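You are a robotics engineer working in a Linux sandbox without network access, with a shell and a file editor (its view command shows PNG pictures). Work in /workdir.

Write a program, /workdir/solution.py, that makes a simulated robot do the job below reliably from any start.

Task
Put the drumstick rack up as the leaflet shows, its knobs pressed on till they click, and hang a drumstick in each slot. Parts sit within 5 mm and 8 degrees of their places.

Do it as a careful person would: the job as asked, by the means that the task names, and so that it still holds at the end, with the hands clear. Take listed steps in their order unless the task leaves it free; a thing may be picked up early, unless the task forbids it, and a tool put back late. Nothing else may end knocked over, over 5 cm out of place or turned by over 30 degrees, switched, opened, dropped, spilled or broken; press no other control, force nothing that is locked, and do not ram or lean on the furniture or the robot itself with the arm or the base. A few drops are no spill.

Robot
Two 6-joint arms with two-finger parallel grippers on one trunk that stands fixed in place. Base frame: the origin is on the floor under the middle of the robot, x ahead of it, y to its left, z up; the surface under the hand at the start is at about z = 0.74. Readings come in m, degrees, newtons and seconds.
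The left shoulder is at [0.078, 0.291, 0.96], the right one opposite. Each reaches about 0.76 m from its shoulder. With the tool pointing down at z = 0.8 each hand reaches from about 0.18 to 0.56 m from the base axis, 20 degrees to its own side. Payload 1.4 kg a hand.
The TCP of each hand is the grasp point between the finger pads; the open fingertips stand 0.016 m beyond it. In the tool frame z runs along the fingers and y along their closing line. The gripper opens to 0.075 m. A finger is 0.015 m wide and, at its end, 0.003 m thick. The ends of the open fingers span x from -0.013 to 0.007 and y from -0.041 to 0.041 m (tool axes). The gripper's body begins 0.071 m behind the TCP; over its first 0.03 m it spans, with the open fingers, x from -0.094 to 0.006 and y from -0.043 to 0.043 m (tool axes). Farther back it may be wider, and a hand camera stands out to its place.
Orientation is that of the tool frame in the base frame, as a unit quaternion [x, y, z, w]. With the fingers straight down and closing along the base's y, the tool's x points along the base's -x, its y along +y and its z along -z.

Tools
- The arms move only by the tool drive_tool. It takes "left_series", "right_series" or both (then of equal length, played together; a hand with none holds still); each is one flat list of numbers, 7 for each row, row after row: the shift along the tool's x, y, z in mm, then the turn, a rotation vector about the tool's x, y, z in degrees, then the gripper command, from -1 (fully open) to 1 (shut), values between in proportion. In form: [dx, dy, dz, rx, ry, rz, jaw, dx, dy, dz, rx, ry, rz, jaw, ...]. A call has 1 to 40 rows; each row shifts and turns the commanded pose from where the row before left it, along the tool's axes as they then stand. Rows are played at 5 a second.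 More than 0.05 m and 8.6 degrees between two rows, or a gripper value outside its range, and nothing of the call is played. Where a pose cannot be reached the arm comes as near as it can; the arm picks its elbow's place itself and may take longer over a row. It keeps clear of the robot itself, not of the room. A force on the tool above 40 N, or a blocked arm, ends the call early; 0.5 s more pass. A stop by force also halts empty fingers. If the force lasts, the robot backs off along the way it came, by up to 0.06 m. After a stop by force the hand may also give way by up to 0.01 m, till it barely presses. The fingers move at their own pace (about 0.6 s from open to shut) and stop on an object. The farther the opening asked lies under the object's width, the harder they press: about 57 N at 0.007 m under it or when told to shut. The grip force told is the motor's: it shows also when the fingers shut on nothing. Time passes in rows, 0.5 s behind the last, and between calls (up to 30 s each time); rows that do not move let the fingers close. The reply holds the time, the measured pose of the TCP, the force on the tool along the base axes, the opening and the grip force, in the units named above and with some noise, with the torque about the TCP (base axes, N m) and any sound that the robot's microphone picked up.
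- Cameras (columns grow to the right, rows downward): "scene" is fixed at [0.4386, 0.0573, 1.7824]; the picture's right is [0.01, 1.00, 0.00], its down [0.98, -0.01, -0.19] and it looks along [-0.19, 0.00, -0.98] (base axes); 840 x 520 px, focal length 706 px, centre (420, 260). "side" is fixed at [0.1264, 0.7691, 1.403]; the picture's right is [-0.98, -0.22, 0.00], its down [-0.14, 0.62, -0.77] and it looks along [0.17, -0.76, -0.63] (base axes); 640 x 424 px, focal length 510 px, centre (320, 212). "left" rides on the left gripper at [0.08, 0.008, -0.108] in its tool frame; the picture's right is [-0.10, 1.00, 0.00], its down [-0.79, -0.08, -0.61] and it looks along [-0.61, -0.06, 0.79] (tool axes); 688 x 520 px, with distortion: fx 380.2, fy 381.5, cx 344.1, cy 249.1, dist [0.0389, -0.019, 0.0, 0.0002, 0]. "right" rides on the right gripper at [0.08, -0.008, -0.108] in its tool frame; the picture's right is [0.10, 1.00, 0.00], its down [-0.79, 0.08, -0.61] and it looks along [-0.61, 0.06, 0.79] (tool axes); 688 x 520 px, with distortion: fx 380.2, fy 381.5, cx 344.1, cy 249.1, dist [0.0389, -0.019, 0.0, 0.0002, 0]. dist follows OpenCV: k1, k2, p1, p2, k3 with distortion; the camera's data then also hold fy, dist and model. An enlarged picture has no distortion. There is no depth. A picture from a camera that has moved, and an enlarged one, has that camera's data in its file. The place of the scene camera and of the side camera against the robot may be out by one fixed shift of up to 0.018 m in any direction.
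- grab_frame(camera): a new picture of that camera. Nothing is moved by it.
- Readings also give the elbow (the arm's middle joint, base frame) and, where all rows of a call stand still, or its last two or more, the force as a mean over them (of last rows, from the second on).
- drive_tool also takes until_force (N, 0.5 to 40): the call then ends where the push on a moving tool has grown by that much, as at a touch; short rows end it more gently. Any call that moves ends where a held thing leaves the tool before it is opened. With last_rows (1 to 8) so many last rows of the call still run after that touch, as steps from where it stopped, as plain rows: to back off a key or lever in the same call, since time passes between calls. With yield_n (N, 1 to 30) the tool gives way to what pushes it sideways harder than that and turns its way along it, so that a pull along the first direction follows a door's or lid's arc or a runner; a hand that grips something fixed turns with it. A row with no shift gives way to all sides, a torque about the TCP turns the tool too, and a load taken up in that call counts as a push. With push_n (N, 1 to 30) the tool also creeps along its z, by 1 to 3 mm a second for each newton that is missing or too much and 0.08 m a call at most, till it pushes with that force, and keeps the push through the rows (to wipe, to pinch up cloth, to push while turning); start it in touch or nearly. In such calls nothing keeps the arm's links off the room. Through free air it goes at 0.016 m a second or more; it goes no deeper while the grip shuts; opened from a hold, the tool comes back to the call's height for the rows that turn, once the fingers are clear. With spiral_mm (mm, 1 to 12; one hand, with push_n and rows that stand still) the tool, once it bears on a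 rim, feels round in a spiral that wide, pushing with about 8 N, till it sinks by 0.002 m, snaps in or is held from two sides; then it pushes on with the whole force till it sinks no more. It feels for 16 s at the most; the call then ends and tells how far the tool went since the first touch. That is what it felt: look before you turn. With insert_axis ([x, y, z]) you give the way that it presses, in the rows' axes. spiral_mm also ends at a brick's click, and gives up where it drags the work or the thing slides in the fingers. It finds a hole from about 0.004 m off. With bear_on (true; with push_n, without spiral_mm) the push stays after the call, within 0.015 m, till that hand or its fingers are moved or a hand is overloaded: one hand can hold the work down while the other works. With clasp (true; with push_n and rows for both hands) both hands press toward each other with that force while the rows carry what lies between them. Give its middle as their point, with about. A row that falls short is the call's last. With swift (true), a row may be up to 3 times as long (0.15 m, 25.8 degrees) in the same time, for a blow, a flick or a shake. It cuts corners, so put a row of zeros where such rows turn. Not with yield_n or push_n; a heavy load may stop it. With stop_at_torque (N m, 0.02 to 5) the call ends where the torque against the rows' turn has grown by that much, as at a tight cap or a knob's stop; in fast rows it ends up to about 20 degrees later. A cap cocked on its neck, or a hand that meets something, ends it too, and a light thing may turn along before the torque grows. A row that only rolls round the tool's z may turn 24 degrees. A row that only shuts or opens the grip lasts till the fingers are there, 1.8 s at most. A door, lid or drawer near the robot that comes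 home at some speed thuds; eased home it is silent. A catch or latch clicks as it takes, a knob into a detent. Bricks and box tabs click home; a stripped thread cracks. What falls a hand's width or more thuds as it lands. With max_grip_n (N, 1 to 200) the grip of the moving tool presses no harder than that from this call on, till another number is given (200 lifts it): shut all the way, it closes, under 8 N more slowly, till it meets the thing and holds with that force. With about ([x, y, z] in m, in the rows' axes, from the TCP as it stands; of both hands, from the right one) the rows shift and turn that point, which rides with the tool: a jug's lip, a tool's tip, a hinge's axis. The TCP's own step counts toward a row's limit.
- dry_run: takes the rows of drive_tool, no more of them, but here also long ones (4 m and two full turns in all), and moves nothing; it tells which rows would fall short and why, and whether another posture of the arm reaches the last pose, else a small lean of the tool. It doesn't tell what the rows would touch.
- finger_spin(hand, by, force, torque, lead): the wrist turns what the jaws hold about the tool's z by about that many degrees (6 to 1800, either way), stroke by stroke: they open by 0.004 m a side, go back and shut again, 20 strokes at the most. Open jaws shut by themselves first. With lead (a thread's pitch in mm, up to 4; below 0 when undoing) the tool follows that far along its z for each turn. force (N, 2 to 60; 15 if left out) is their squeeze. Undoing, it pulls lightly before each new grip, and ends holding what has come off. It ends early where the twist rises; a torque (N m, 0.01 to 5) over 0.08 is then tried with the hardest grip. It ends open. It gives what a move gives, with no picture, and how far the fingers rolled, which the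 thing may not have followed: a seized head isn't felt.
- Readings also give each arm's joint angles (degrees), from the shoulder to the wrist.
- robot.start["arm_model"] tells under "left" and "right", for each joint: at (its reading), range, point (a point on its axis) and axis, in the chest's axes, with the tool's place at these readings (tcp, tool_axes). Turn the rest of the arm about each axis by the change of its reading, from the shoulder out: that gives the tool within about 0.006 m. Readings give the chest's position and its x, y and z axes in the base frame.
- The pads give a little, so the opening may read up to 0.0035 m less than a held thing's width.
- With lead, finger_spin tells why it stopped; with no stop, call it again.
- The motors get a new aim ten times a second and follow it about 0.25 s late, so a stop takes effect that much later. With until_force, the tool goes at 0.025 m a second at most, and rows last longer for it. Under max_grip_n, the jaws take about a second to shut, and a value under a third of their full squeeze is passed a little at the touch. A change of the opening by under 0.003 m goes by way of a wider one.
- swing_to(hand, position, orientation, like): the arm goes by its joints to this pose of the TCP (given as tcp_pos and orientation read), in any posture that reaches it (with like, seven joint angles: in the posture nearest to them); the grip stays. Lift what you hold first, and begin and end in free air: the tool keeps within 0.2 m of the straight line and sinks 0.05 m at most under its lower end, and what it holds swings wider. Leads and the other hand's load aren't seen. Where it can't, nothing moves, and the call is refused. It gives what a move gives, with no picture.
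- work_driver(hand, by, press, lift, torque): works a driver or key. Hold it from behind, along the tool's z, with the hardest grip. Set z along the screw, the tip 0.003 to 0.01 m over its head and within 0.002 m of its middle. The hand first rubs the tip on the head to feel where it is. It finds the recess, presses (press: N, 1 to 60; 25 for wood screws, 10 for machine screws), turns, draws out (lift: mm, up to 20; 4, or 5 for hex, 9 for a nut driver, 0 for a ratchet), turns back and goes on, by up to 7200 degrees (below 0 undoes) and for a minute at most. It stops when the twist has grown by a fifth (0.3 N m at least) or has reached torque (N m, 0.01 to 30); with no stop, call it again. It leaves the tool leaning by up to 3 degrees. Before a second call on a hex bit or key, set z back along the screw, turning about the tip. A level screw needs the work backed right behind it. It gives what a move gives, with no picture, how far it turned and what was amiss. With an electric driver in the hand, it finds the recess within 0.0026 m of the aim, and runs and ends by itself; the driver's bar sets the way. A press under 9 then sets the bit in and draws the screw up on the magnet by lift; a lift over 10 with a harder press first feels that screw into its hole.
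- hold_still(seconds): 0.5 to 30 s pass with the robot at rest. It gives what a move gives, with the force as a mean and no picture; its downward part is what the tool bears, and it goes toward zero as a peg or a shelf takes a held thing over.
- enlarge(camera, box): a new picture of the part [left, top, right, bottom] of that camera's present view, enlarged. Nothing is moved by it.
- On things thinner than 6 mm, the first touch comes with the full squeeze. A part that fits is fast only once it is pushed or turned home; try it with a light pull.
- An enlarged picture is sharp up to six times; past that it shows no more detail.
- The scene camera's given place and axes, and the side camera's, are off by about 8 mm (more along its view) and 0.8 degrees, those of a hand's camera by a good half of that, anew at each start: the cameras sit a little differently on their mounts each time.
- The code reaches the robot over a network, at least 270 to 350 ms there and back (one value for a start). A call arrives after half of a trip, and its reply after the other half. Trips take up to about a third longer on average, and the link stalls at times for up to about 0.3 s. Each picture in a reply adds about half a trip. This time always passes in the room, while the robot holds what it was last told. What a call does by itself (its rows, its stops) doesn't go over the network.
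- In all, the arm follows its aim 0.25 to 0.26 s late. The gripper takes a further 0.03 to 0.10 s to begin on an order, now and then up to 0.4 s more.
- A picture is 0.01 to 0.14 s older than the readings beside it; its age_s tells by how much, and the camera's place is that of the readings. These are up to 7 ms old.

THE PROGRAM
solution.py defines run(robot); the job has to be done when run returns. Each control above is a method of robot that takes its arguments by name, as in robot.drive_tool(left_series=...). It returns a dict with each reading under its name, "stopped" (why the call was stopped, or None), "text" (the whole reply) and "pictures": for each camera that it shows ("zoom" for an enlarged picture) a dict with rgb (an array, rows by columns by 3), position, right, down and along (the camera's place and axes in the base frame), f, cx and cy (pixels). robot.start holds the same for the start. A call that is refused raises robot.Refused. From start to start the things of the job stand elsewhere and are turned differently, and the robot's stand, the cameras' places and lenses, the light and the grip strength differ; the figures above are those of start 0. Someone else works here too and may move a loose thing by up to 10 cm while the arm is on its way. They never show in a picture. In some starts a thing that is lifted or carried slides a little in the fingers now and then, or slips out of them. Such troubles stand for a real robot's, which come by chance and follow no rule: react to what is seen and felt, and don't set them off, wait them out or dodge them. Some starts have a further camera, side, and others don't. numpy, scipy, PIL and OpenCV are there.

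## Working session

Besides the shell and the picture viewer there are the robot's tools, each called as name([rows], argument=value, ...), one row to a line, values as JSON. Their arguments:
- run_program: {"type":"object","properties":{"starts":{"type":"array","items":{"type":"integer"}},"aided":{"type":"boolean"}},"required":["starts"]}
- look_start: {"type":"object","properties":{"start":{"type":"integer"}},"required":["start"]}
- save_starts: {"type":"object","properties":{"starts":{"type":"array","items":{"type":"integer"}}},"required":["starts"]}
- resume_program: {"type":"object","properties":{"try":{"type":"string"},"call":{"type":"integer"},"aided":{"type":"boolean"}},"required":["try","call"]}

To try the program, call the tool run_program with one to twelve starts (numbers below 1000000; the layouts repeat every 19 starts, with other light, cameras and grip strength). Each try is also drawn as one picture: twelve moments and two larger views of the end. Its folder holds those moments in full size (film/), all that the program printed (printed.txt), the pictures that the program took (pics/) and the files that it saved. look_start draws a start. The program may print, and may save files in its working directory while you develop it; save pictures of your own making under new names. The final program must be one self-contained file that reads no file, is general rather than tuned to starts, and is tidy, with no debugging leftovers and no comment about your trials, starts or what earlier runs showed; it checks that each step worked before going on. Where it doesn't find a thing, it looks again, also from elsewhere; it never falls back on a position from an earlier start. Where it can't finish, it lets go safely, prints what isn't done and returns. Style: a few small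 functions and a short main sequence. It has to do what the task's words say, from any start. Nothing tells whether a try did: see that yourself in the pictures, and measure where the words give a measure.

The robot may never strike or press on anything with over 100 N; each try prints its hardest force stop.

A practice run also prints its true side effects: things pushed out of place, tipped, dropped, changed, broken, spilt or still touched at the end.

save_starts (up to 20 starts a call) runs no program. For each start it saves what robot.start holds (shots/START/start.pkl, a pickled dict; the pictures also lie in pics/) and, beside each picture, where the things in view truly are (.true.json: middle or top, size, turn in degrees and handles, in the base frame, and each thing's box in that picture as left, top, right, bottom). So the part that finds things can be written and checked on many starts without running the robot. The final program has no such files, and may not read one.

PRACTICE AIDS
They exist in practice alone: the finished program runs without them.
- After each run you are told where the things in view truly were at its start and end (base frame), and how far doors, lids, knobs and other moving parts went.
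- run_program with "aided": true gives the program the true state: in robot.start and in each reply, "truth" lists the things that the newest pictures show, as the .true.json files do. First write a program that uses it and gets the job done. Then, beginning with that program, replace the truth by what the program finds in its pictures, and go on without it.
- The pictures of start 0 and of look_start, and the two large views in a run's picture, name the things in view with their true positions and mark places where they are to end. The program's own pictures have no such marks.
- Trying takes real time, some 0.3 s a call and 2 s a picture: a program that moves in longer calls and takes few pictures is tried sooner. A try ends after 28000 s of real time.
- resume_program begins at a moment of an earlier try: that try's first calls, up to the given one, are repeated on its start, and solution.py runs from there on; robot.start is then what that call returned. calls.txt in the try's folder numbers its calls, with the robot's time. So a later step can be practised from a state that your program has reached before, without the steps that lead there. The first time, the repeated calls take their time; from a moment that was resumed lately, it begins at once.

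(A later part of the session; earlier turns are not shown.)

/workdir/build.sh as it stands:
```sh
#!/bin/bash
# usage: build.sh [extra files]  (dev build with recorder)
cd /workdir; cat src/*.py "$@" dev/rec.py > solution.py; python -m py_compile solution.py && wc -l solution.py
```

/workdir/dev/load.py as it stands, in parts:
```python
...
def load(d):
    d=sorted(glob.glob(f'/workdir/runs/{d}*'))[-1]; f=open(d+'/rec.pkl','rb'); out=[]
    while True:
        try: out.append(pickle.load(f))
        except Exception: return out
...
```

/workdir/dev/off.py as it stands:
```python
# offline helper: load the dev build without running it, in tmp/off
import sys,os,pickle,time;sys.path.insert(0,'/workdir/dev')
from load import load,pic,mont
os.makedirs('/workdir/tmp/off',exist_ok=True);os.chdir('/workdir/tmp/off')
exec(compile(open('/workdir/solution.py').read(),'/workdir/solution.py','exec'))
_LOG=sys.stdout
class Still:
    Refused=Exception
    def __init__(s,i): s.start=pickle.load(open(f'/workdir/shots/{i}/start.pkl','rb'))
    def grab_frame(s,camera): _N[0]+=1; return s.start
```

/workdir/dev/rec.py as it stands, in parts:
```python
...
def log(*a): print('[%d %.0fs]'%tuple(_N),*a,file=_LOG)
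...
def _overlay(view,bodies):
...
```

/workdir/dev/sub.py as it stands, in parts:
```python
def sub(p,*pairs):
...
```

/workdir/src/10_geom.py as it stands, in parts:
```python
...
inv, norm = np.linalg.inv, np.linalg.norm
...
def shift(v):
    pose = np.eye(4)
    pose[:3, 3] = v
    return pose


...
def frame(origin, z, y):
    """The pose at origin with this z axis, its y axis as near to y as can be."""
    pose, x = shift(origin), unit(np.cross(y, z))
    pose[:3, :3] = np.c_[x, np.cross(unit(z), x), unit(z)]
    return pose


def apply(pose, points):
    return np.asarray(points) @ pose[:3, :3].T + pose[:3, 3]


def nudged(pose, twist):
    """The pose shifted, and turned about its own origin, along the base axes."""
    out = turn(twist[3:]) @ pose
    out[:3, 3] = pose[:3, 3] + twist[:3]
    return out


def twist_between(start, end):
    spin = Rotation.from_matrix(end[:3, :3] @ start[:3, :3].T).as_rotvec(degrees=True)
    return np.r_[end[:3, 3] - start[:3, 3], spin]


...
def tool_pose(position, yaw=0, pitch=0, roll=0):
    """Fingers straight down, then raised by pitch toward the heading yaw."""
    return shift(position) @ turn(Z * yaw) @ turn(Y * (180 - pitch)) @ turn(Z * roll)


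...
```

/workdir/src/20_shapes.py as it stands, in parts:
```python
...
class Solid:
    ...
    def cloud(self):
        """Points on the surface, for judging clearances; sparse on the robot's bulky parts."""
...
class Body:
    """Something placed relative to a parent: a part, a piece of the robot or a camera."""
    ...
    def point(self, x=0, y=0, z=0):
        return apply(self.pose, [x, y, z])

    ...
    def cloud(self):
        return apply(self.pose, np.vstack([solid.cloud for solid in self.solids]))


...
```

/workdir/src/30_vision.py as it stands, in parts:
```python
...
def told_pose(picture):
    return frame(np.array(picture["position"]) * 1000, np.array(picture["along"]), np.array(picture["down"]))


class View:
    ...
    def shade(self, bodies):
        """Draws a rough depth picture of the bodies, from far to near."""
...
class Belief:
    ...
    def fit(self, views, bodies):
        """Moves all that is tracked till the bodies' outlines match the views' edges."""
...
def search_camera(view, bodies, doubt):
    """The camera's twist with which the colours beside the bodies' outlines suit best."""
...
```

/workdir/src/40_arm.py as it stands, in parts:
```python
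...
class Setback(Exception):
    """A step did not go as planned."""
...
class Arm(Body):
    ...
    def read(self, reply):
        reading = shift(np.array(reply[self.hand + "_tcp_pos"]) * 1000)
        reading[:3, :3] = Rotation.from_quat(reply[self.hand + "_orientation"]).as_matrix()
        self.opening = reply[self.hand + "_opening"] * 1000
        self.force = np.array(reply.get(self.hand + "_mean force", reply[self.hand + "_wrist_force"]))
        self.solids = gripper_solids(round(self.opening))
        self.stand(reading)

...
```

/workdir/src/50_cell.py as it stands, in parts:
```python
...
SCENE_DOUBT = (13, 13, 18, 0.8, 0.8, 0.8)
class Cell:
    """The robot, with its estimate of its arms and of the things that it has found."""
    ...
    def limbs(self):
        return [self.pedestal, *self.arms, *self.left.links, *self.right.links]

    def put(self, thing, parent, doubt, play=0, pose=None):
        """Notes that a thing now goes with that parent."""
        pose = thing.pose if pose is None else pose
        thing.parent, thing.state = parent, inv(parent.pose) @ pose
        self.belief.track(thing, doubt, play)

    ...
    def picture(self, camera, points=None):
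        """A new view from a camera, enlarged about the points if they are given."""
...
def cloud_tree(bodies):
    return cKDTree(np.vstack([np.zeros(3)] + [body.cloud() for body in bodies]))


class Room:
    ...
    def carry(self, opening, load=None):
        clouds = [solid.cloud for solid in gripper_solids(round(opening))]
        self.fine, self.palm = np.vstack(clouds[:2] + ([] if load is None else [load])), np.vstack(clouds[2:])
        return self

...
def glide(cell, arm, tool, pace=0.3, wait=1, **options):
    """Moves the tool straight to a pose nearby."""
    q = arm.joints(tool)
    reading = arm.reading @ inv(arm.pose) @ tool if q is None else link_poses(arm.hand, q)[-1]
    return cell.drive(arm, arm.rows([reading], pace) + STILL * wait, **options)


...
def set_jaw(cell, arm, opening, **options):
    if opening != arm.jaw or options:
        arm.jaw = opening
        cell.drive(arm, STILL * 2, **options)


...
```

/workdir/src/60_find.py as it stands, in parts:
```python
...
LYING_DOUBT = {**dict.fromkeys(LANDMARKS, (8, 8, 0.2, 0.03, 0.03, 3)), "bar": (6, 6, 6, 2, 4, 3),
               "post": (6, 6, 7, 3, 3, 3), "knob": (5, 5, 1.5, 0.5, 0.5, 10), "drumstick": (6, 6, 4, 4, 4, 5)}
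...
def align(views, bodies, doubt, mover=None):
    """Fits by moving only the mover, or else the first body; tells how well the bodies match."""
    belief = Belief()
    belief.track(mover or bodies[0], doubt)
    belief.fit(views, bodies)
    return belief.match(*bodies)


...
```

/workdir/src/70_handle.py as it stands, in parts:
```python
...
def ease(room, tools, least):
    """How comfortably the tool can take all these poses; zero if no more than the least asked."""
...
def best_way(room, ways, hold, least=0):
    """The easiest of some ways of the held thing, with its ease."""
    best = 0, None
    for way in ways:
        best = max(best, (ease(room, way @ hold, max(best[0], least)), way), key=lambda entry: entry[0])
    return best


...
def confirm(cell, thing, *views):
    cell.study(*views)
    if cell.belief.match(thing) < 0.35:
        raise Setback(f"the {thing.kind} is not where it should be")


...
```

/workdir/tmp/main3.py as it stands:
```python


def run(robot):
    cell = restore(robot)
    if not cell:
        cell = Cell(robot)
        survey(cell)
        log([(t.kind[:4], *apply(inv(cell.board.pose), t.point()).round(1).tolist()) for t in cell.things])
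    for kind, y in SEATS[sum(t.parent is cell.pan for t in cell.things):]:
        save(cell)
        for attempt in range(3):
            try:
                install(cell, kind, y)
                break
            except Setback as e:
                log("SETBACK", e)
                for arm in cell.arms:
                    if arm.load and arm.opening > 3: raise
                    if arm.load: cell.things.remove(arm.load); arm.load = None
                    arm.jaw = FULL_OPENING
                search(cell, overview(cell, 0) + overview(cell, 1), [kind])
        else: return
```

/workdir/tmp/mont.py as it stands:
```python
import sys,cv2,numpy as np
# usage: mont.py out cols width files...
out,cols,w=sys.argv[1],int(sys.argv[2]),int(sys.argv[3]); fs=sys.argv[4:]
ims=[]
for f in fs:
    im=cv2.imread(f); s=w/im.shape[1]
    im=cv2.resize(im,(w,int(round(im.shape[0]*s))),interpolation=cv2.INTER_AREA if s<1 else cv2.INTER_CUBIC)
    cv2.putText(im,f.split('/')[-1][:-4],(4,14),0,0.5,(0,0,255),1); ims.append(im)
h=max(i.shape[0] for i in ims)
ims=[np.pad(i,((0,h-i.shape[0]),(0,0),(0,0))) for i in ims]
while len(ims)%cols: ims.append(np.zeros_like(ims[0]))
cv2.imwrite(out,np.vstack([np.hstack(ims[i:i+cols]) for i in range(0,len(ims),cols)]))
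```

```bash
cd /workdir; cat dev/replay.py dev/sub.py; cat tmp/main4.py
```

```text
# replays a recorded try through the present build, whatever the arguments: python dev/replay.py RUN [last call]
exec(open('/workdir/dev/off.py').read())
class Done(BaseException): pass
class Replay:
    class Refused(Exception): pass
    def __init__(s,d,last=10**9):
        s.R=[r for r in load(d) if r[3] is not None];s.k=1;s.last=last;s.start=s.un(s.R[0][3]);s.prev=s.start
    def un(s,r): return {**r,'pictures':{c:pic(r,c) for c in r['pictures']}}
    def drive_tool(s,**k):
        if s.k>=len(s.R) or s.k>s.last: raise Done
        if s.R[s.k][0]=='drive_tool': s.prev=s.un(s.R[s.k][3]);s.k+=1
        _N[0]=s.k-1;return s.prev
    def grab_frame(s,camera,box=None):
        while s.k<len(s.R) and not(s.R[s.k][2].get('camera')==camera and ('box' in s.R[s.k][2])==(box is not None)):
            if s.R[s.k][0]=='drive_tool':
                s.prev=s.un(s.R[s.k][3])
                for a in CELL[0].arms: a.read(s.prev)
            s.k+=1
        if s.k>=len(s.R) or s.k>s.last: raise Done
        s.k+=1;_N[0]=s.k-1;return s.un(s.R[s.k-1][3])
    enlarge=grab_frame
CELL=[None];_ci=Cell.__init__
def _init(c,r): CELL[0]=c;_ci(c,r)
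Cell.__init__=_init
def replay(d,last=10**9):
    os.system('rm -f v*.jpg')
    try: run(Replay(d,last))
    except Done: pass
    return CELL[0]
if __name__=='__main__':
    c=replay(sys.argv[1],*map(int,sys.argv[2:]))
    print([(t.kind[:4],*t.point().round(1).tolist()) for t in c.things])
def sub(p,*pairs):
    import glob
    p=glob.glob('/workdir/src/'+p+'*')[0] if p[0].isdigit() else '/workdir/'+p;s=open(p).read()
    for a,b in zip(pairs[::2],pairs[1::2]):
        if isinstance(a,tuple):
            i=s.index(a[0]);j=s.index(a[1],i+1) if a[1] else len(s);s=s[:i]+b+s[j:]
        else:
            assert s.count(a)==1,(p,s.count(a),a);s=s.replace(a,b)
    open(p,'w').write(s)


def run(robot):
    cell = Cell(robot)
    survey(cell)
    save(cell)
    arm = cell.left
    for n, forces in enumerate(((200, 30, 20, 12, 8, 5, 3, 2), (8, 5, 200))):
        thing = sorted(cell.loose("drumstick"), key=lambda t: t.point()[0])[1 + 2 * n]
        _, arm, thing, grasp = choose_grasp(cell, [thing], [np.array([shift(Z * 130) @ thing.pose])])
        arm.jaw, arm.grasp = grasp.width + grasp.spare, grasp
        travel(cell, arm, LIFT @ grasp_pose(thing, grasp))
        confirm(cell, thing, cell.picture(arm.camera))
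        glide(cell, arm, shift(Z * 24) @ grasp_pose(thing, grasp))
        confirm(cell, thing, cell.picture(arm.camera))
        settle(cell, arm, grasp_pose(thing, grasp), within=1)
        set_jaw(cell, arm, 0, max_grip_n=forces[0]); cell.drive(arm, STILL * 4)
        start, p0 = arm.pose, thing.point()
        def show(tag):
            r = robot.grab_frame(camera=arm.hand); r2 = robot.grab_frame(camera="scene")
            t = max((t for t in r.get("truth", []) + r2.get("truth", []) + [dict(name="drumstick", centre=[0, 0, 0], tilt=0, yaw=0)] if "drumstick" in t["name"] and "leaf" not in t["name"]), key=lambda t: t["centre"][2])
            log("PIVOT", tag, arm.opening, "tilt", t["tilt"], "yaw", t["yaw"], "centre in tool", apply(inv(arm.pose), np.array(t["centre"]) * 1000))
        for a in (25, 50, 80):
            glide(cell, arm, shift(Z * 112 * np.sin(np.radians(a)) - thing.axis * 95 * (1 - np.cos(np.radians(a)))) @ start, pace=.25)
            if n: show(("arc", a))
        glide(cell, arm, shift(Z * 25) @ arm.pose, wait=3); show(forces[0])
        for f in forces[1:]:
            set_jaw(cell, arm, 0, max_grip_n=f); cell.drive(arm, STILL * 4); show(f)
        if n: break
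        for a in (80, 50, 25, 0):
            glide(cell, arm, shift(Z * 112 * np.sin(np.radians(a)) - thing.axis * 95 * (1 - np.cos(np.radians(a)))) @ start, pace=.25)
        set_jaw(cell, arm, 33); glide(cell, arm, LIFT @ arm.pose); show("laid back")
```

View /workdir/start0/pics/000_scene.png

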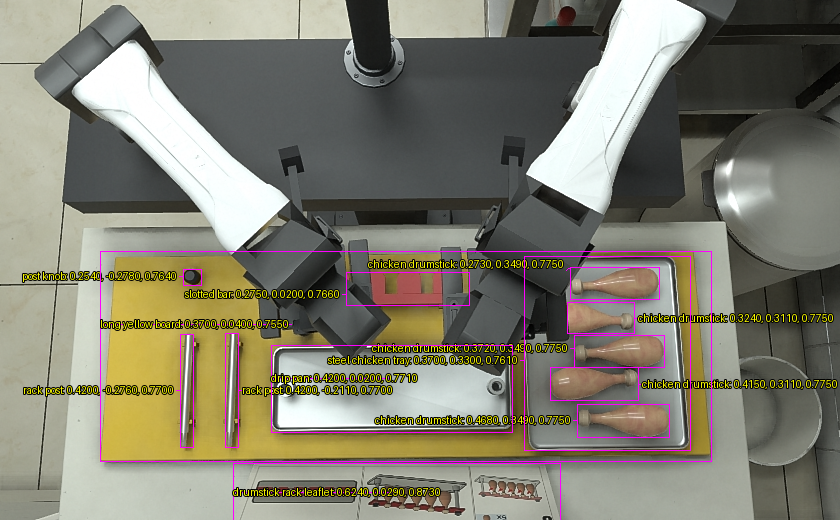

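View /workdir/start0/pics/000_side.png

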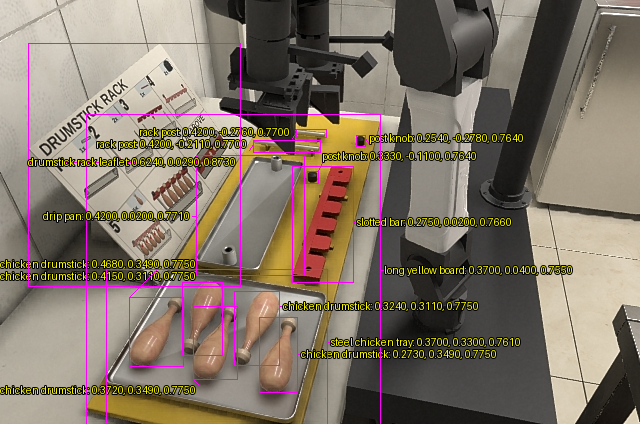

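```bash
cd /workdir; cat dev/off.py dev/ideal.py dev/why.py tmp/plan.py; cat dev/mock.py | head -80
```

```text
# offline helper: load the dev build without running it, in tmp/off
import sys,os,pickle,time;sys.path.insert(0,'/workdir/dev')
from load import load,pic,mont
os.makedirs('/workdir/tmp/off',exist_ok=True);os.chdir('/workdir/tmp/off')
exec(compile(open('/workdir/solution.py').read(),'/workdir/solution.py','exec'))
_LOG=sys.stdout
class Still:
    Refused=Exception
    def __init__(s,i): s.start=pickle.load(open(f'/workdir/shots/{i}/start.pkl','rb'))
    def grab_frame(s,camera): _N[0]+=1; return s.start
# a Cell that knows the mock's truth, for planning experiments
__name__='x'
exec(open('/workdir/dev/mock.py').read())
def ideal(i):
    m=Mock(i);c=Cell(m)
    for t in m.things:
        b=Body(t.kind,t.pose);c.things.append(b);c.put(b,c.level,np.array(LYING_DOUBT[t.kind])/20,LYING_PLAY if t.kind!='board' else 0)
    c.belief.track(c.level,np.zeros(6));c.scene.state=m.scene.state;c.belief.track(c.scene,[1,1,1,.1,.1,.1])
    for a in c.arms:
        t=m.arms[a.hand];a.step(t.state,0);c.belief.track(a,np.array(ARM_DOUBT)/20);t.stand(link_poses(a.hand,a.joints(parked(a)))[-1]);a.stand(t.reading)
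    c.robot=_Rec(m)
    return m,c
exec(open('/workdir/dev/ideal.py').read())
_LOG=open('/dev/null','w')
def gaps(room,q):
    s=room;turret,_,forearm,wrist,_,_,tool=s.arm.true_links(q);hand=apply(tool,np.vstack([s.fine,s.palm]))
    P=np.vstack([hand,*map(apply,(forearm,wrist),s.link_clouds)]);part=np.repeat(list('fpaw'),[len(s.fine),len(s.palm),*map(len,s.link_clouds)])
    x,_,z=(L:=apply(s.to_board,P)).T;o={}
    for n,g in dict(thing=s.things.query(P,distance_upper_bound=40)[0],board=box_gap(L,(-150,-440,-99),(150,440,0)),leaf=.866*(150-x)+.5*(z+8),ped=box_gap(P,(-100,-440,0),(172,440,845))).items():
        g=g-3*(part!='f');o[n+'-'+part[g.argmin()]]=g.min()
    o['self']=min(segment_gap(hand,turret[:3,3],forearm[:3,3]).min()-60,segment_gap(hand,turret[:3,3],turret[:3,3]-130*Z).min()-65)
    k=min(o,key=o.get);return o[k],k
def why(room,tools):
    a=room.arm;J=[];G=[]
    for t in tools:
        true=joints_for(a.hand,inv(a.base)@t@inv(a.tip));q=true-a.joint_errors(true-a.state[:6]);r=np.minimum(q-JOINT_LOW,JOINT_HIGH-q)
        J.append((r.min(),'j%d=%.0f'%(r.argmin()+1,q[r.argmin()])));G.append(gaps(room,q))
    return '%4.0f %-8s %4.0f %-8s'%(*min(J),*min(G))
def staged(i,n):
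    m,c=ideal(i)
    for a in c.arms: a.step(ARM_USUAL,0)
    for kind,y in SEATS[:n]: c.put(c.loose(kind)[0],c.pan,np.zeros(6),0,c.pan.pose@shift([0,y,FITTINGS[kind].height]))
    return c
exec(open('/workdir/dev/ideal.py').read())
_LOG=open('/dev/null','w')
for i in map(int,sys.argv[1:]):
    m,c=ideal(i);out=[]
    for kind,y in SEATS:
        t0=time.time();ways=[c.pan.pose@w for w in seat_ways(kind,y)]
        e,arm,t,g=choose_grasp(c,c.loose(kind),ways)
        out.append('%s%d:%s'%(kind[0],y,'%s %.0f w%d y%d p%d r%d'%(arm.hand[0].upper(),e,g[1],*g[3:6]) if arm else 'NONE')+' %.0fs'%(time.time()-t0))
        c.put(t or c.loose(kind)[0],c.pan,np.zeros(6),0,c.pan.pose@shift([0,y,FITTINGS[kind].height]))
    print(i,' | '.join(out))
# kinematic mock robot with a crude renderer: python dev/mock.py LAYOUT... ; env DROP=n,n (grasp numbers that get dropped), MOVE=n
exec(open('/workdir/dev/off.py').read())
COL={'yellow':(200,170,50),'steel':(165,165,170),'red':(190,60,60),'black':(35,35,35),'bore':(40,40,40),'skin':(205,150,125),None:(45,45,48)}
class Mock:
    class Refused(Exception): pass
    def __init__(s,i):
        import json
        s.rng=np.random.default_rng(i);s.s0=pickle.load(open(f'/workdir/shots/{i%19}/start.pkl','rb'));s.t=0;s.grasps=0
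        s.drop=[int(x) for x in os.environ.get('DROP','').split(',') if x]
        th={}
        for c in ('scene','side','left','right'):
            for t in json.load(open(f'/workdir/shots/{i%19}/pics/000_{c}.true.json'))['things']: th[t['name'],tuple(t['centre'])]=t
        b=np.array([t['centre'] for t in th.values() if 'board' in t['name']][0])*1000;b[2]=754
        s.things=[Body('board',shift(b)),Body('pan',shift(b+[50,-20,0])),Body('tray',shift(b+[0,290,0])),Body('bar',shift(b+[-95,-20,8]))]+[Body('post',frame(b+[-30,y,16],X,Y)) for y in(-250,-315)]
        K=[np.array(t['centre'])*1000-10*Z for t in th.values() if 'knob' in t['name']]+[b+[-100,-390,0]]
        s.things+=[Body('knob',shift(k)) for k in K[:2]]
        s.things+=[Body('drumstick',shift(b+[x,y,0])@turn(Z*a)@RESTS['drumstick'][0][0]) for x,y,a in((-97,309,-87),(-46,271,86),(2,309,-88),(44,271,95),(98,309,-92))]
        s.arms={h:Arm(h,s.s0) for h in SIDE}
        for a in s.arms.values():
            a.step(a.state,s.rng.normal(0,.8,30)*ARM_DOUBT);a.camera.state=nudged(a.told_mount,s.rng.normal(0,1,6)*[3,3,3,.3,.3,.3])
        s.scene=Body('scene',nudged(told_pose(s.s0['pictures']['scene']),s.rng.normal(0,1,6)*[9,9,9,.5,.5,.5]))
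        s.start={**s.reply(),'pictures':{c:s.shot(c) for c in('scene','left','right')}}
    def reply(s,**k):
        r={'stopped':None,'text':'','time_s':s.t}
        for h,a in s.arms.items(): r.update({h+'_tcp_pos':a.reading[:3,3]/1000,h+'_orientation':Rotation.from_matrix(a.reading[:3,:3]).as_quat(),h+'_opening':a.opening/1000,h+'_wrist_force':[0,0,0],h+'_grip_force':0})
        return {**r,**k}
    def shot(s,c,box=None):
        s.t+=1.2;p={k:v for k,v in s.s0['pictures'][c].items() if k not in('dist','fy')};H,W=p['rgb'].shape[:2]
        if c in s.arms: T=s.arms[c].reading@s.arms[c].told_mount;p.update(position=T[:3,3]/1000,down=T[:3,1],along=T[:3,2])
        if box: k=W/(box[2]-box[0]);p.update(f=p['f']*k,cx=(p['cx']-box[0])*k,cy=(p['cy']-box[1])*k)
        v=View(p,s.arms[c].camera if c in s.arms else s.scene);im=np.full((2*H,2*W,3),205,'u1');F=[];Ci=inv(v.camera.pose)
        def add(P,col,z=None):
            L=apply(Ci,P)
            if L[:,2].max()<25: return
            if L[:,2].min()<25:
                Q=[]
                for a,b in zip(L,np.roll(L,-1,0)):
                    if a[2]>=25: Q.append(a)
                    if (a[2]>=25)!=(b[2]>=25): Q.append(a+(b-a)*(25-a[2])/(b[2]-a[2]))
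                L=np.array(Q)
            F.append((z or L[:,2].mean(),np.int32(np.clip(((v.centre+v.f*L[:,:2]/L[:,2:])*2+.5),-3e4,3e4)*16),col))
        for n,b in enumerate(s.things+[Body('pedestal')]+[x for a in s.arms.values() for x in(a,*a.links)]):
            T=b.pose;eye=apply(inv(T),v.camera.point())
            for so in b.solids:
                fr=so.facing(eye)>0;flat=not so.hides and so.colour!='bore'
                for P in apply(T,so.quads[fr[1:-1]]): add(P,tuple(c*(.75 if b.kind in('pan','post') else .9) for c in COL[so.colour]),1e5-n if flat else None)
                for P in apply(T,so.a[[0,-1]][fr[[0,-1],0]]): add(P,COL[so.colour],1e5-n if flat else apply(Ci,P)[:,2].mean()-5 if so.colour=='bore' else None)
        for z,P,col in sorted(F,key=lambda f:-f[0]): cv2.fillPoly(im,[P],col,8,4)
        p['rgb']=cv2.resize(im,(W,H),interpolation=cv2.INTER_AREA);return p
    def grab_frame(s,camera): return {'pictures':{camera:s.shot(camera)}}
    def enlarge(s,camera,box): return {'pictures':{'zoom':s.shot(camera,box)}}
    def fall(s,t):
        rests=RESTS[t.kind];p=t.middle();p[2]=754;b=s.things[0].point();t.parent=None
        for k in range(300):
            t.state=shift(p+np.r_[s.rng.normal(0,20+k/2,2),0])@turn(Z*s.rng.uniform(-180,180)*(.08 if t.kind=='bar' else 1))@rests[s.rng.integers(len(rests))][0]
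            t.state=shift(Z*(754-t.cloud()[:,2].min()))@t.state
            if cloud_tree([o for o in s.things if o is not t]).query(t.cloud())[0].min()>8 and (abs(t.cloud()-b)[:,:2]<[150,440]).all(): break
        log('MOCK fell',t.kind,t.point()-b,t.axis)
    def drive_tool(s,**k):
        out={}
        for h,a in s.arms.items():
            if h+'_series' not in k: continue
            R=np.reshape(k[h+'_series'],(-1,7));assert 0<len(R)<=40 and norm(R[:,:3],axis=1).max()<50 and norm(R[:,3:6],axis=1).max()<8.6 and abs(R[:,6]).max()<=1
            s.t+=.8+.2*len(R);o=s.arms['left' if h=='right' else 'right'];tree=cloud_tree([t for t in s.things if t is not a.load]+[o,*o.links]);worst=99
            for n,r in enumerate(R):
                a.stand(a.reading@nudged(np.eye(4),r[:6]))
                if joint_room(a.q)<-2: log('MOCK joint limit',h,a.q)
                want=37.5*(1-r[6])
                if a.load and want>a.opening: a.load.state=a.load.pose;a.load.parent=None;log('MOCK released',a.load.kind,apply(inv(s.things[1].pose),a.load.point()),a.load.axis);a.load=None
                if not a.load:
                    for t in s.things[3:]:
                        L=apply(inv(a.pose),t.cloud());L=L[(L[:,0]<7)&(L[:,0]>-22+L[:,2])&(L[:,2]<16)&(L[:,2]>-30)&(abs(L[:,1])<a.opening/2)]
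                        if len(L) and np.ptp(L[:,1])>want:
                            t.state=shift(-Y*(L[:,1].max()+L[:,1].min())/2)@inv(a.pose)@t.pose;t.parent=a;a.load=t;want=np.ptp(L[:,1])-1;s.grasps+=1;break
                    a.opening=want;a.solids=gripper_solids(round(want))
                worst=min(worst,tree.query(a.cloud(),distance_upper_bound=20)[0].min(),a.cloud()[:,2].min()-752)
                if a.load and s.grasps in s.drop and n>6: s.fall(a.load);a.load=None;a.opening=0;a.solids=gripper_solids(0);out['stopped']='dropped';break
            if worst<2: log('MOCK near miss',h,round(worst,1))
            if 'push_n' in k: out['text']='click'
        return s.reply(**out)
```

```bash
cd /workdir; ./build.sh tmp/main3.py; cat > tmp/t.py <<'E'
exec(open('/workdir/dev/off.py').read())
import json
def truth(i):
    th={}
    for c in ('scene','side','left','right'):
        try:
            for t in json.load(open(f'/workdir/shots/{i}/pics/000_{c}.true.json'))['things']: th[t['name']]=np.array(t['centre'])*1000
        except FileNotFoundError: pass
    return th
ims=[]
for i in range(19):
    o=[]
    for mode in (0,1):
        c=Cell(Still(i));v=c.wide[c.scene];v.shade(c.limbs[1:])
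        if mode:
            tw=search_camera(v,[c.pedestal],np.diag(np.square(SCENE_DOUBT)));c.scene.state=nudged(c.scene.state,tw)
            m=align([v],[c.pedestal],np.array(SCENE_DOUBT)/3,c.scene)
        else:
            for _ in range(2): m=align([v],[c.pedestal],SCENE_DOUBT,c.scene)
        b=truth(i)['long yellow board'];b[2]=754
        B=Body('board',shift(b));v.shade(c.limbs)
        for _ in range(2): mb=align([v],[B],(12,12,15,.03,.03,2))
        o.append('%.2f %.2f %s cam %s'%(m,mb,twist_between(shift(b),B.pose)[[0,1,2,5]].round(1),twist_between(told_pose(c.robot.start['pictures']['scene']),c.scene.pose).round(1).tolist()))
    print(i,' | '.join(o))
    cv2.imwrite('p%02d.jpg'%i,_overlay(v,[c.pedestal,B])[...,::-1])
E
python tmp/t.py; cd tmp/off; python ../mont.py ../a.png 4 500 p0[0-9].jpg p1[0-1].jpg
```

```text
1337 solution.py
0 0.75 0.97 [-1.3  0.1 -1.1 -0. ] cam [-0.7, 1.8, 20.2, 0.1, 0.3, 0.2] | 0.63 0.89 [-6.3  2.9  1.5  1.4] cam [-36.1, 40.6, 22.2, -1.5, -1.2, 1.6]
1 0.83 0.78 [-2.5 -0.6 -3.   0.2] cam [-5.9, 9.4, 3.5, -0.1, 0.3, -0.3] | 0.83 0.72 [ -5.6  -1.7 -10.    0.4] cam [3.6, 32.6, -8.1, -1.3, 1.0, 0.0]
2 0.81 0.94 [-0.1  0.8  1.2 -0.1] cam [6.1, -1.2, 21.4, -0.8, -0.5, 0.1] | 0.77 0.90 [-4.8 -1.6 -6.   0.7] cam [-20.0, 34.2, -10.9, -2.6, -1.2, 0.7]
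3 0.73 0.90 [-1.1 -0.4 -1.1  0.1] cam [-0.1, 1.6, -10.4, 0.4, -0.1, 0.0] | 0.56 0.87 [-5.1  3.5 -3.2  1.3] cam [-1.8, 20.9, -17.7, -0.5, 0.4, 1.2]
4 0.67 0.98 [-1.6 -0.1 -4.5  0.1] cam [2.7, 3.6, 26.7, 0.5, 0.2, 0.3] | 0.56 0.93 [-17.8  -4.3 -38.4   2.2] cam [-22.0, 37.4, 3.3, -1.2, -0.5, 2.3]
5 0.84 0.95 [-0.3  0.2  2.9  0. ] cam [-8.7, -0.3, 15.0, 0.0, 0.7, 0.4] | 0.84 0.90 [ -5.5   1.5 -21.1   1. ] cam [-13.2, 76.2, -19.0, -3.1, 0.9, 1.3]
6 0.45 0.91 [-8.8 -4.9  4.9 -0.1] cam [5.5, 2.2, 3.1, 0.2, -0.5, 0.4] | 0.45 0.91 [ -9.    0.5 -10.7   0.3] cam [16.6, 32.6, -3.5, -1.0, 0.1, 0.5]
7 0.63 0.91 [ 0.4 -0.5  4.   0. ] cam [1.9, 2.6, 19.8, 0.0, 0.2, 0.1] | 0.33 0.92 [-21.9   4.7 -36.4   2.6] cam [11.4, 17.9, -23.6, -0.4, 2.3, 2.6]
8 0.59 0.80 [-0.2 -0.5  3.8 -0. ] cam [-2.7, 6.6, -1.4, 0.3, 0.2, 0.6] | 0.47 0.72 [-7.3  6.6 53.8  0.5] cam [-44.2, -43.7, 63.5, 2.5, -0.9, 1.3]
9 0.58 0.93 [-10.8   7.3  -2.5   1.2] cam [-0.7, 5.1, 16.9, 0.8, 0.2, 1.9] | 0.58 0.94 [-8.2  6.3  7.6  1.4] cam [-35.2, 9.6, 28.0, 0.5, -1.8, 2.0]
10 0.65 0.91 [-0.6  2.8 -7.7 -0.2] cam [-1.6, 1.0, 1.7, 0.1, 0.1, -0.1] | 0.61 0.51 [ 4.4 -8.9  4.5  0. ] cam [-13.5, -32.2, 122.9, -1.6, -0.1, -0.2]
11 0.81 0.85 [-0.4  0.4 -2.4  0. ] cam [4.7, -2.7, 21.6, -0.3, -0.3, -0.3] | 0.81 0.86 [ 2.4  1.  12.7  0. ] cam [-26.2, -8.2, 26.9, -0.0, -2.1, -0.3]
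12 0.68 0.96 [-0.5 -0.6  3.  -0.1] cam [3.0, 0.6, 6.1, -0.0, -0.1, 0.2] | 0.67 0.90 [-5.4 -1.9 -6.   1.1] cam [-18.7, 67.3, -11.5, -2.6, -0.8, 1.1]
13 0.47 0.98 [-0.9 -1.  -0.2  0.1] cam [-6.9, 5.6, 3.2, 0.3, 0.5, -0.5] | 0.47 0.98 [ -4.7   2.4 -11.    0.2] cam [6.6, 7.2, -9.0, 0.4, 1.4, -0.4]
14 0.44 0.92 [-10.6  -4.9 -19.8   0.4] cam [-2.8, 1.8, -5.7, 0.3, 0.4, 0.4] | 0.44 0.91 [-14.7  -3.2 -12.1   1.9] cam [-67.5, 36.6, 9.8, -1.1, -2.9, 1.9]
15 0.75 0.93 [-31.   15.9 -81.4  -0.1] cam [-16.5, 7.6, -65.0, 0.8, 0.6, -0.0] | 0.71 0.93 [-27.1  10.8 -68.2   0.8] cam [0.6, 45.0, -56.1, -0.8, 1.2, 0.8]
16 0.77 0.49 [-1.6 -0.1 -2.9  0. ] cam [10.8, -1.6, 27.3, -0.2, -0.4, 0.7] | 0.76 0.49 [-0.3  0.5  3.4  0.1] cam [-11.8, -2.0, 35.9, -0.2, -1.7, 0.7]
17 0.56 0.97 [-0.8  1.   1.6  0. ] cam [1.2, -0.1, 30.4, -0.1, 0.5, -0.3] | 0.43 0.93 [-18.7  23.9 -35.9   2.4] cam [-30.3, 33.0, -7.4, -0.4, -0.1, 2.0]
18 0.61 0.97 [-1.3 -0.  -2.2  0. ] cam [5.9, 0.8, 12.8, 0.1, -0.2, 0.4] | 0.34 0.85 [-23.7   6.7  -7.6   2.7] cam [-3.6, 55.7, 0.1, -2.0, 0.7, 3.0]
```

View /workdir/tmp/a.png

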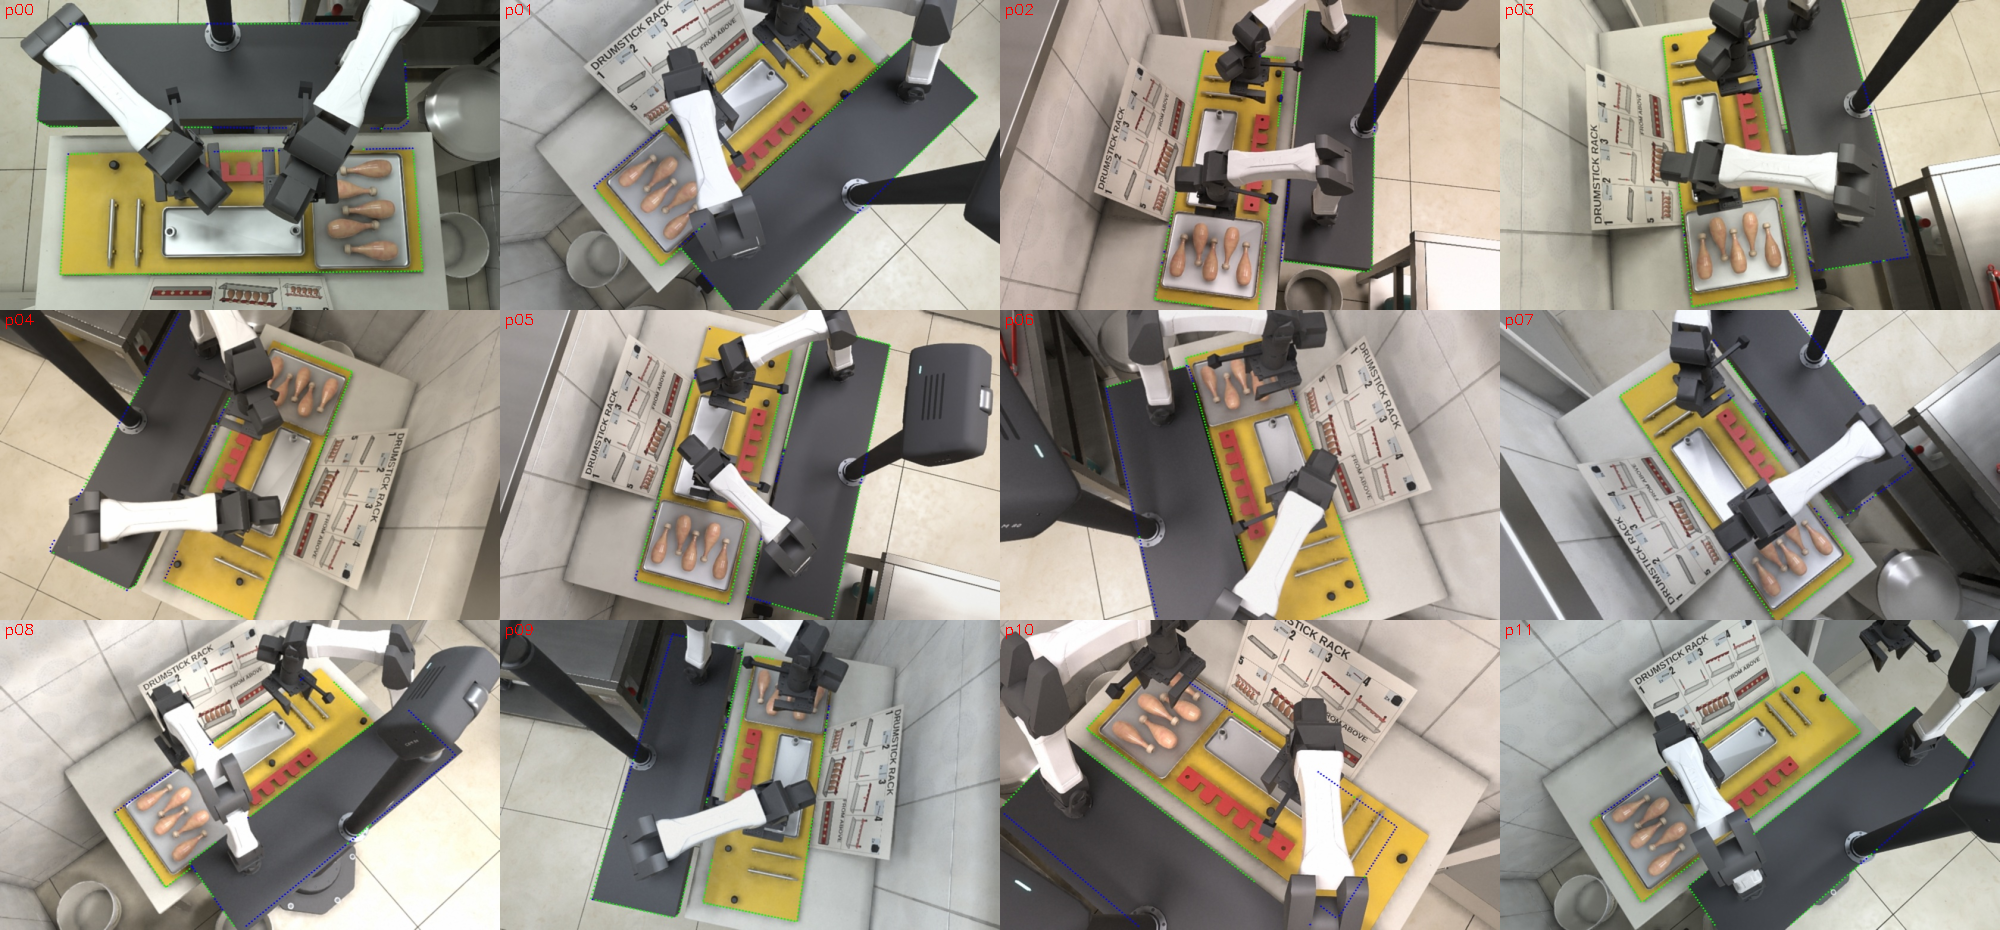

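```bash
cd /workdir; cat > tmp/t.py <<'E'
exec(open('/workdir/dev/off.py').read())
import json
def truth(i):
    th={}
    for c in ('scene','side','left','right'):
        try:
            for t in json.load(open(f'/workdir/shots/{i}/pics/000_{c}.true.json'))['things']: th[t['name']]=np.array(t['centre'])*1000
        except FileNotFoundError: pass
    return th
D=np.array([9,9,15,.5,.5,.5])
for i in range(19):
    o=[]
    for mode in (0,1):
        c=Cell(Still(i));v=c.wide[c.scene];v.shade(c.limbs[1:]);told=c.scene.state;t0=time.time()
        if mode:
            R=[]
            for tw in np.random.default_rng(0).normal(0,D,(12,6))*.8:
                c.scene.state=nudged(told,tw)
                for k in (.6,.3): m=align([v],[c.pedestal],D*k,c.scene)
                R.append((m-.005*norm(twist_between(told,c.scene.state)/D)**2,c.scene.state))
            m,c.scene.state=max(R,key=lambda e:e[0])
        else:
            for k in (1,.5): m=align([v],[c.pedestal],D*k,c.scene)
        t0=time.time()-t0
        b=truth(i)['long yellow board'];b[2]=754
        B=Body('board',shift(b));v.shade(c.limbs)
        for _ in range(2): mb=align([v],[B],(12,12,15,.03,.03,2))
        o.append('%.2f %.2f %s %.1fs'%(m,mb,twist_between(shift(b),B.pose)[[0,1,2,5]].round(1),t0))
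    print(i,' | '.join(o))
E
python tmp/t.py
```

```text
0 0.75 0.97 [-1.2  0.  -0.8 -0. ] 0.0s | 0.74 0.97 [-2.1 -0.4 -2.1  0. ] 0.3s
1 0.84 0.77 [-2.5 -0.2 -2.5  0.2] 0.0s | 0.84 0.77 [-2.9  0.9 -1.4  0.3] 0.3s
2 0.81 0.95 [-0.2  0.9  0.7 -0.1] 0.0s | 0.76 0.92 [-1.7  0.4 -3.6  0. ] 0.3s
3 0.73 0.90 [-0.9 -0.6 -0.6  0.1] 0.0s | 0.75 0.90 [-0.  -1.9  3.5  0.2] 0.3s
4 0.46 0.97 [ -7.   -8.8 -30.4   0.1] 0.0s | 0.65 0.98 [-4.9 -0.9 -9.6  0.3] 0.3s
5 0.84 0.95 [-0.3 -0.   3.1 -0. ] 0.0s | 0.82 0.93 [ 0.6 -0.6  5.6 -0.2] 0.3s
6 0.46 0.90 [-8.9 -6.   4.7 -0.2] 0.0s | 0.45 0.90 [-8.7 -9.4 10.2 -0.3] 0.2s
7 0.63 0.94 [-0.2 -0.1  2.4  0. ] 0.0s | 0.61 0.93 [-2.7  4.  -1.3  0.4] 0.3s
8 0.59 0.80 [ 0.1 -0.9  3.4 -0.1] 0.0s | 0.57 0.80 [ 4.3 -3.2  7.5 -0.6] 0.3s
9 0.68 0.93 [-0.4 -0.3  0.8 -0.1] 0.0s | 0.65 0.93 [-0.3 -0.6  0.5 -0.2] 0.3s
10 0.66 0.91 [-0.6  2.7 -7.4 -0.2] 0.0s | 0.66 0.91 [-0.5  0.3 -2.1 -0.1] 0.3s
11 0.81 0.85 [-0.5  0.3 -3.   0. ] 0.0s | 0.80 0.86 [-0.7  0.6 -3.3  0.1] 0.3s
12 0.68 0.96 [-0.5 -0.6  3.  -0.1] 0.0s | 0.68 0.95 [-1.  -1.   0.8 -0. ] 0.3s
13 0.49 0.98 [-0.6 -1.3  1.   0.1] 0.0s | 0.46 0.98 [-1.  -0.3  0.4  0.1] 0.3s
14 0.52 0.91 [ -6.8  -3.8 -13.2   0.1] 0.0s | 0.59 0.91 [-2.1 -0.5 -2.4 -0.1] 0.2s
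15 0.63 0.96 [-2.1  0.2 -2.8 -0. ] 0.0s | 0.64 0.96 [-2.1  2.2 -2.5  0.2] 0.2s
16 0.77 0.49 [-2.4 -0.2 -4.6  0. ] 0.0s | 0.72 0.50 [-2.9 -0.7 -6.6  0. ] 0.3s
17 0.48 0.96 [ -9.   12.4 -31.2  -0.2] 0.0s | 0.53 0.97 [-0.5  1.5  3.   0.1] 0.2s
18 0.61 0.97 [-1.2 -0.1 -2.3  0. ] 0.0s | 0.60 0.98 [-1.   0.7 -0.6  0.1] 0.2s
```

```bash
cd /workdir; cat > tmp/e.py <<'E'
import sys;sys.path.insert(0,'dev')
from sub import sub
sub('50','SCENE_DOUBT = (13, 13, 18, 0.8, 0.8, 0.8)','SCENE_DOUBT = (9, 9, 15, 0.5, 0.5, 0.5)',
('def settle(','def set_jaw'),'''def settle(cell, arm, tool, points=((0, 0, 0),), within=0.8):
    """Feels its way to a pose till these points of the tool are where they should be."""
    for tries in range(5):
        miss = norm(apply(arm.pose, points) - apply(tool, points), axis=1).max()
        if miss < within:
            break
        if tries > 2 and miss > 4:
            raise Setback("something is in the hand's way")
        glide(cell, arm, tool, wait=2, until_force=14)


''')
sub('60','''def candidates(''','''def align_thoroughly(views, bodies, doubt, mover):
    """Aligns from several beginnings and keeps the likeliest outcome."""
    start, outcomes = mover.state, []
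    for twist in 0.8 * np.random.default_rng(0).normal(0, doubt, (12, 6)):
        mover.state = nudged(start, twist)
        match = [align(views, bodies, share * np.array(doubt), mover) for share in (0.6, 0.3)][-1]
        outcomes.append((match - 0.005 * norm(twist_between(start, mover.state) / doubt) ** 2, mover.state))
    match, mover.state = max(outcomes, key=lambda outcome: outcome[0])
    return match


def lookalikes(cell, kind):
    """The known edges, seen from above, that could be taken for a thing of this kind."""
    return cKDTree(cloud_tree(cell.things * (kind == "post")).data[:, :2])


def candidates(''',
'''    area, taken = (corners.min(0) - margin, corners.max(0) + margin), cloud_tree(cell.things * (kind == "post")).data
''','''    area = corners.min(0) - margin, corners.max(0) + margin
''','yaws, area, taken)[','yaws, area, lookalikes(cell, kind))[',
'''        for pose, handicap in candidates(cell, views, kind, margin):
            thing = Body(kind, pose)
            found.append((align(views, [thing], LYING_DOUBT[kind]) - handicap, thing))
''','''        taken, fit = lookalikes(cell, kind), align_thoroughly if kind in ("pan", "tray") else align
        for pose, handicap in candidates(cell, views, kind, margin):
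            thing = Body(kind, pose)
            match = fit(views, [thing], LYING_DOUBT[kind], thing)
            found.append((match - handicap - np.mean(taken.query(thing.cloud()[:, :2])[0] < 8) / 2, thing))
''',
'''    for _ in range(2):
        align(views[:1], [cell.pedestal], SCENE_DOUBT, cell.scene)
''','''    align_thoroughly(views[:1], [cell.pedestal], SCENE_DOUBT, cell.scene)
''')
sub('30','cKDTree(taken[:, :2]).query','taken.query')
sub('70',('# The place on the thing','def ease('),'''# The place on the thing and its width there, how much wider the fingers open, the hand's turn
# relative to the thing as it lies, how far toward the fingertips the place lies, and, if the
# thing is to swing down in a light grip as it is lifted, the hand's pitch when it hangs.
Grasp = collections.namedtuple("Grasp", "place width spare yaw pitch depth hang", defaults=[0])


def liking(grasp):
    return (1 - abs(grasp.pitch) / 200) * (1 - grasp.hang / 400) * 8 / grasp.depth


def grasps(*choices):
    return list(itertools.starmap(Grasp, itertools.product(*choices)))


PITCHES = (-38, -30, -24, -18, -13, -10, -7.5, -5, 0, 6, 12, 20, 28, 37, 46)
GRASPS = {
    "post": grasps([Z * 99, Z * 90], [12], [16], (0, 180), PITCHES, (8.5, 12.5)),
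    "bar": grasps([(-11, 26.5, 4.5), (-11, -26.5, 4.5)], [35], [13], (0, 180), PITCHES, (8, 13))
    + grasps([(0, 26.5, 4.5), (0, -26.5, 4.5)], [48], [13], (90, -90), PITCHES, (9, 13)),
    "knob": grasps([Z * 11], [22], [14], range(0, 360, 15), PITCHES, [9]),
    "drumstick": grasps([Z], [24], [9], (0, 180), PITCHES, [8], (15, 25, 35)),
}
LIFT, HOIST = shift(Z * 45), shift(Z * 145)
LIGHT_GRIP, FULL_GRIP = 4, 200


def grasp_pose(thing, grasp):
    _, across, up = thing.pose[:3, :3].T
    if abs(up[2]) < 0.7:
        across, up = np.cross(Z, up), Z - up[2] * up * (not grasp.hang)
    return (frame(thing.point(*grasp.place), up * np.sign(up[2]), across)
            @ tool_pose(0, grasp.yaw, grasp.pitch) @ shift(-Z * grasp.depth))


def lifted(thing, grasp):
    """The poses of the tool and of the thing once it has been picked up."""
    if not grasp.hang:
        return LIFT @ grasp_pose(thing, grasp), LIFT @ thing.pose
    tool = HOIST @ grasp_pose(thing, grasp._replace(pitch=grasp.hang))
    return tool, frame(apply(tool, Z * grasp.depth) - grasp.place, Z, tool[:3, 1])


''',
'''            tool, least = grasp_pose(thing, grasp), best[0] / liking(grasp)
            if picking := ease(room.carry(grasp.width + grasp.spare), [tool, LIFT @ tool], least):
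                if placing := best_way(room, ways, inv(thing.pose) @ tool, least)[0]:
''','''            tool, (raised, held), least = grasp_pose(thing, grasp), lifted(thing, grasp), best[0] / liking(grasp)
            room.carry(grasp.width + (-4 if grasp.hang else grasp.spare))
            if picking := ease(room, [tool, LIFT @ tool, raised], least):
                if placing := best_way(room, ways, inv(held) @ raised, least)[0]:
''',
('    glide(cell, arm, shift(Z * 24)','# ------------------------------------------------------'),'''    glide(cell, arm, shift(Z * 27) @ grasp_pose(thing, grasp), until_force=14)
    confirm(cell, thing, cell.picture(arm.camera))
    settle(cell, arm, grasp_pose(thing, grasp), within=1)
    log("at grasp", twist_between(arm.pose, grasp_pose(thing, grasp)), arm.force)
    set_jaw(cell, arm, 0, max_grip_n=LIGHT_GRIP if grasp.hang else FULL_GRIP)
    log("opening", arm.opening, arm.force)
    if not -5 < arm.opening - grasp.width < 2:
        raise Setback(f"the fingers missed the {thing.kind}")
    arm.load, (raised, held) = thing, lifted(thing, grasp)
    cell.put(arm.grip, arm, (1.5, 0.6, 1.5, 1.5, 10 if grasp.hang else 5, 1.5), (2, 0.2, 2, 0.5, 4, 0.5),
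             arm.pose @ shift(Z * grasp.depth))
    cell.put(thing, arm.grip, np.zeros(6), pose=arm.pose @ inv(raised) @ held)
    glide(cell, arm, raised, pace=0.2)
    if grasp.hang:
        set_jaw(cell, arm, 0, max_grip_n=FULL_GRIP)
    confirm(cell, thing, cell.picture(arm.camera))


''')
E
python tmp/e.py; ./build.sh tmp/main3.py; sed -i "s/'%s %.0f w%d y%d p%d r%d'%(arm.hand\[0\].upper(),e,g\[1\],\*g\[3:6\])/'%s %.0f w%d y%d p%d h%d'%(arm.hand[0].upper(),e,g[1],*g[3:5],g[6])/" tmp/plan.py; python tmp/plan.py 0 1 2 12
```

```text
1371 solution.py
0 p150:R 11 w12 y0 p-5 h0 1s | p-150:R 9 w12 y0 p-10 h0 0s | b0:L 10 w48 y-90 p20 h0 1s | k-150:R 11 w22 y15 p0 h0 4s | k150:L 7 w22 y270 p12 h0 3s | d-106:L 4 w24 y0 p0 h35 6s | d-53:L 4 w24 y180 p0 h25 5s | d0:L 4 w24 y180 p0 h15 4s | d53:L 5 w24 y180 p0 h15 4s | d106:L 7 w24 y0 p0 h15 1s
1 p150:R 11 w12 y0 p-5 h0 1s | p-150:R 6 w12 y0 p-5 h0 1s | b0:L 12 w35 y0 p6 h0 0s | k-150:R 9 w22 y0 p-5 h0 3s | k150:L 2 w22 y15 p-5 h0 2s | d-106:L 4 w24 y0 p0 h25 6s | d-53:L 6 w24 y0 p0 h15 5s | d0:L 6 w24 y0 p0 h15 4s | d53:L 5 w24 y0 p0 h15 3s | d106:L 6 w24 y0 p0 h15 1s
2 p150:R 11 w12 y0 p-5 h0 1s | p-150:R 8 w12 y0 p-5 h0 1s | b0:L 10 w48 y90 p-18 h0 1s | k-150:R 7 w22 y45 p-13 h0 6s | k150:L 8 w22 y15 p-10 h0 3s | d-106:L 4 w24 y180 p0 h25 4s | d-53:L 6 w24 y180 p0 h15 4s | d0:L 6 w24 y0 p0 h15 3s | d53:L 5 w24 y0 p0 h15 2s | d106:L 6 w24 y180 p0 h15 1s
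12 p150:R 11 w12 y0 p-5 h0 1s | p-150:R 10 w12 y0 p-10 h0 0s | b0:L 10 w48 y-90 p20 h0 1s | k-150:R 9 w22 y0 p-5 h0 2s | k150:R 3 w22 y90 p46 h0 2s | d-106:L 4 w24 y0 p0 h25 6s | d-53:L 7 w24 y0 p0 h15 5s | d0:L 6 w24 y180 p0 h15 4s | d53:L 5 w24 y0 p0 h15 3s | d106:L 6 w24 y0 p0 h15 1s
```

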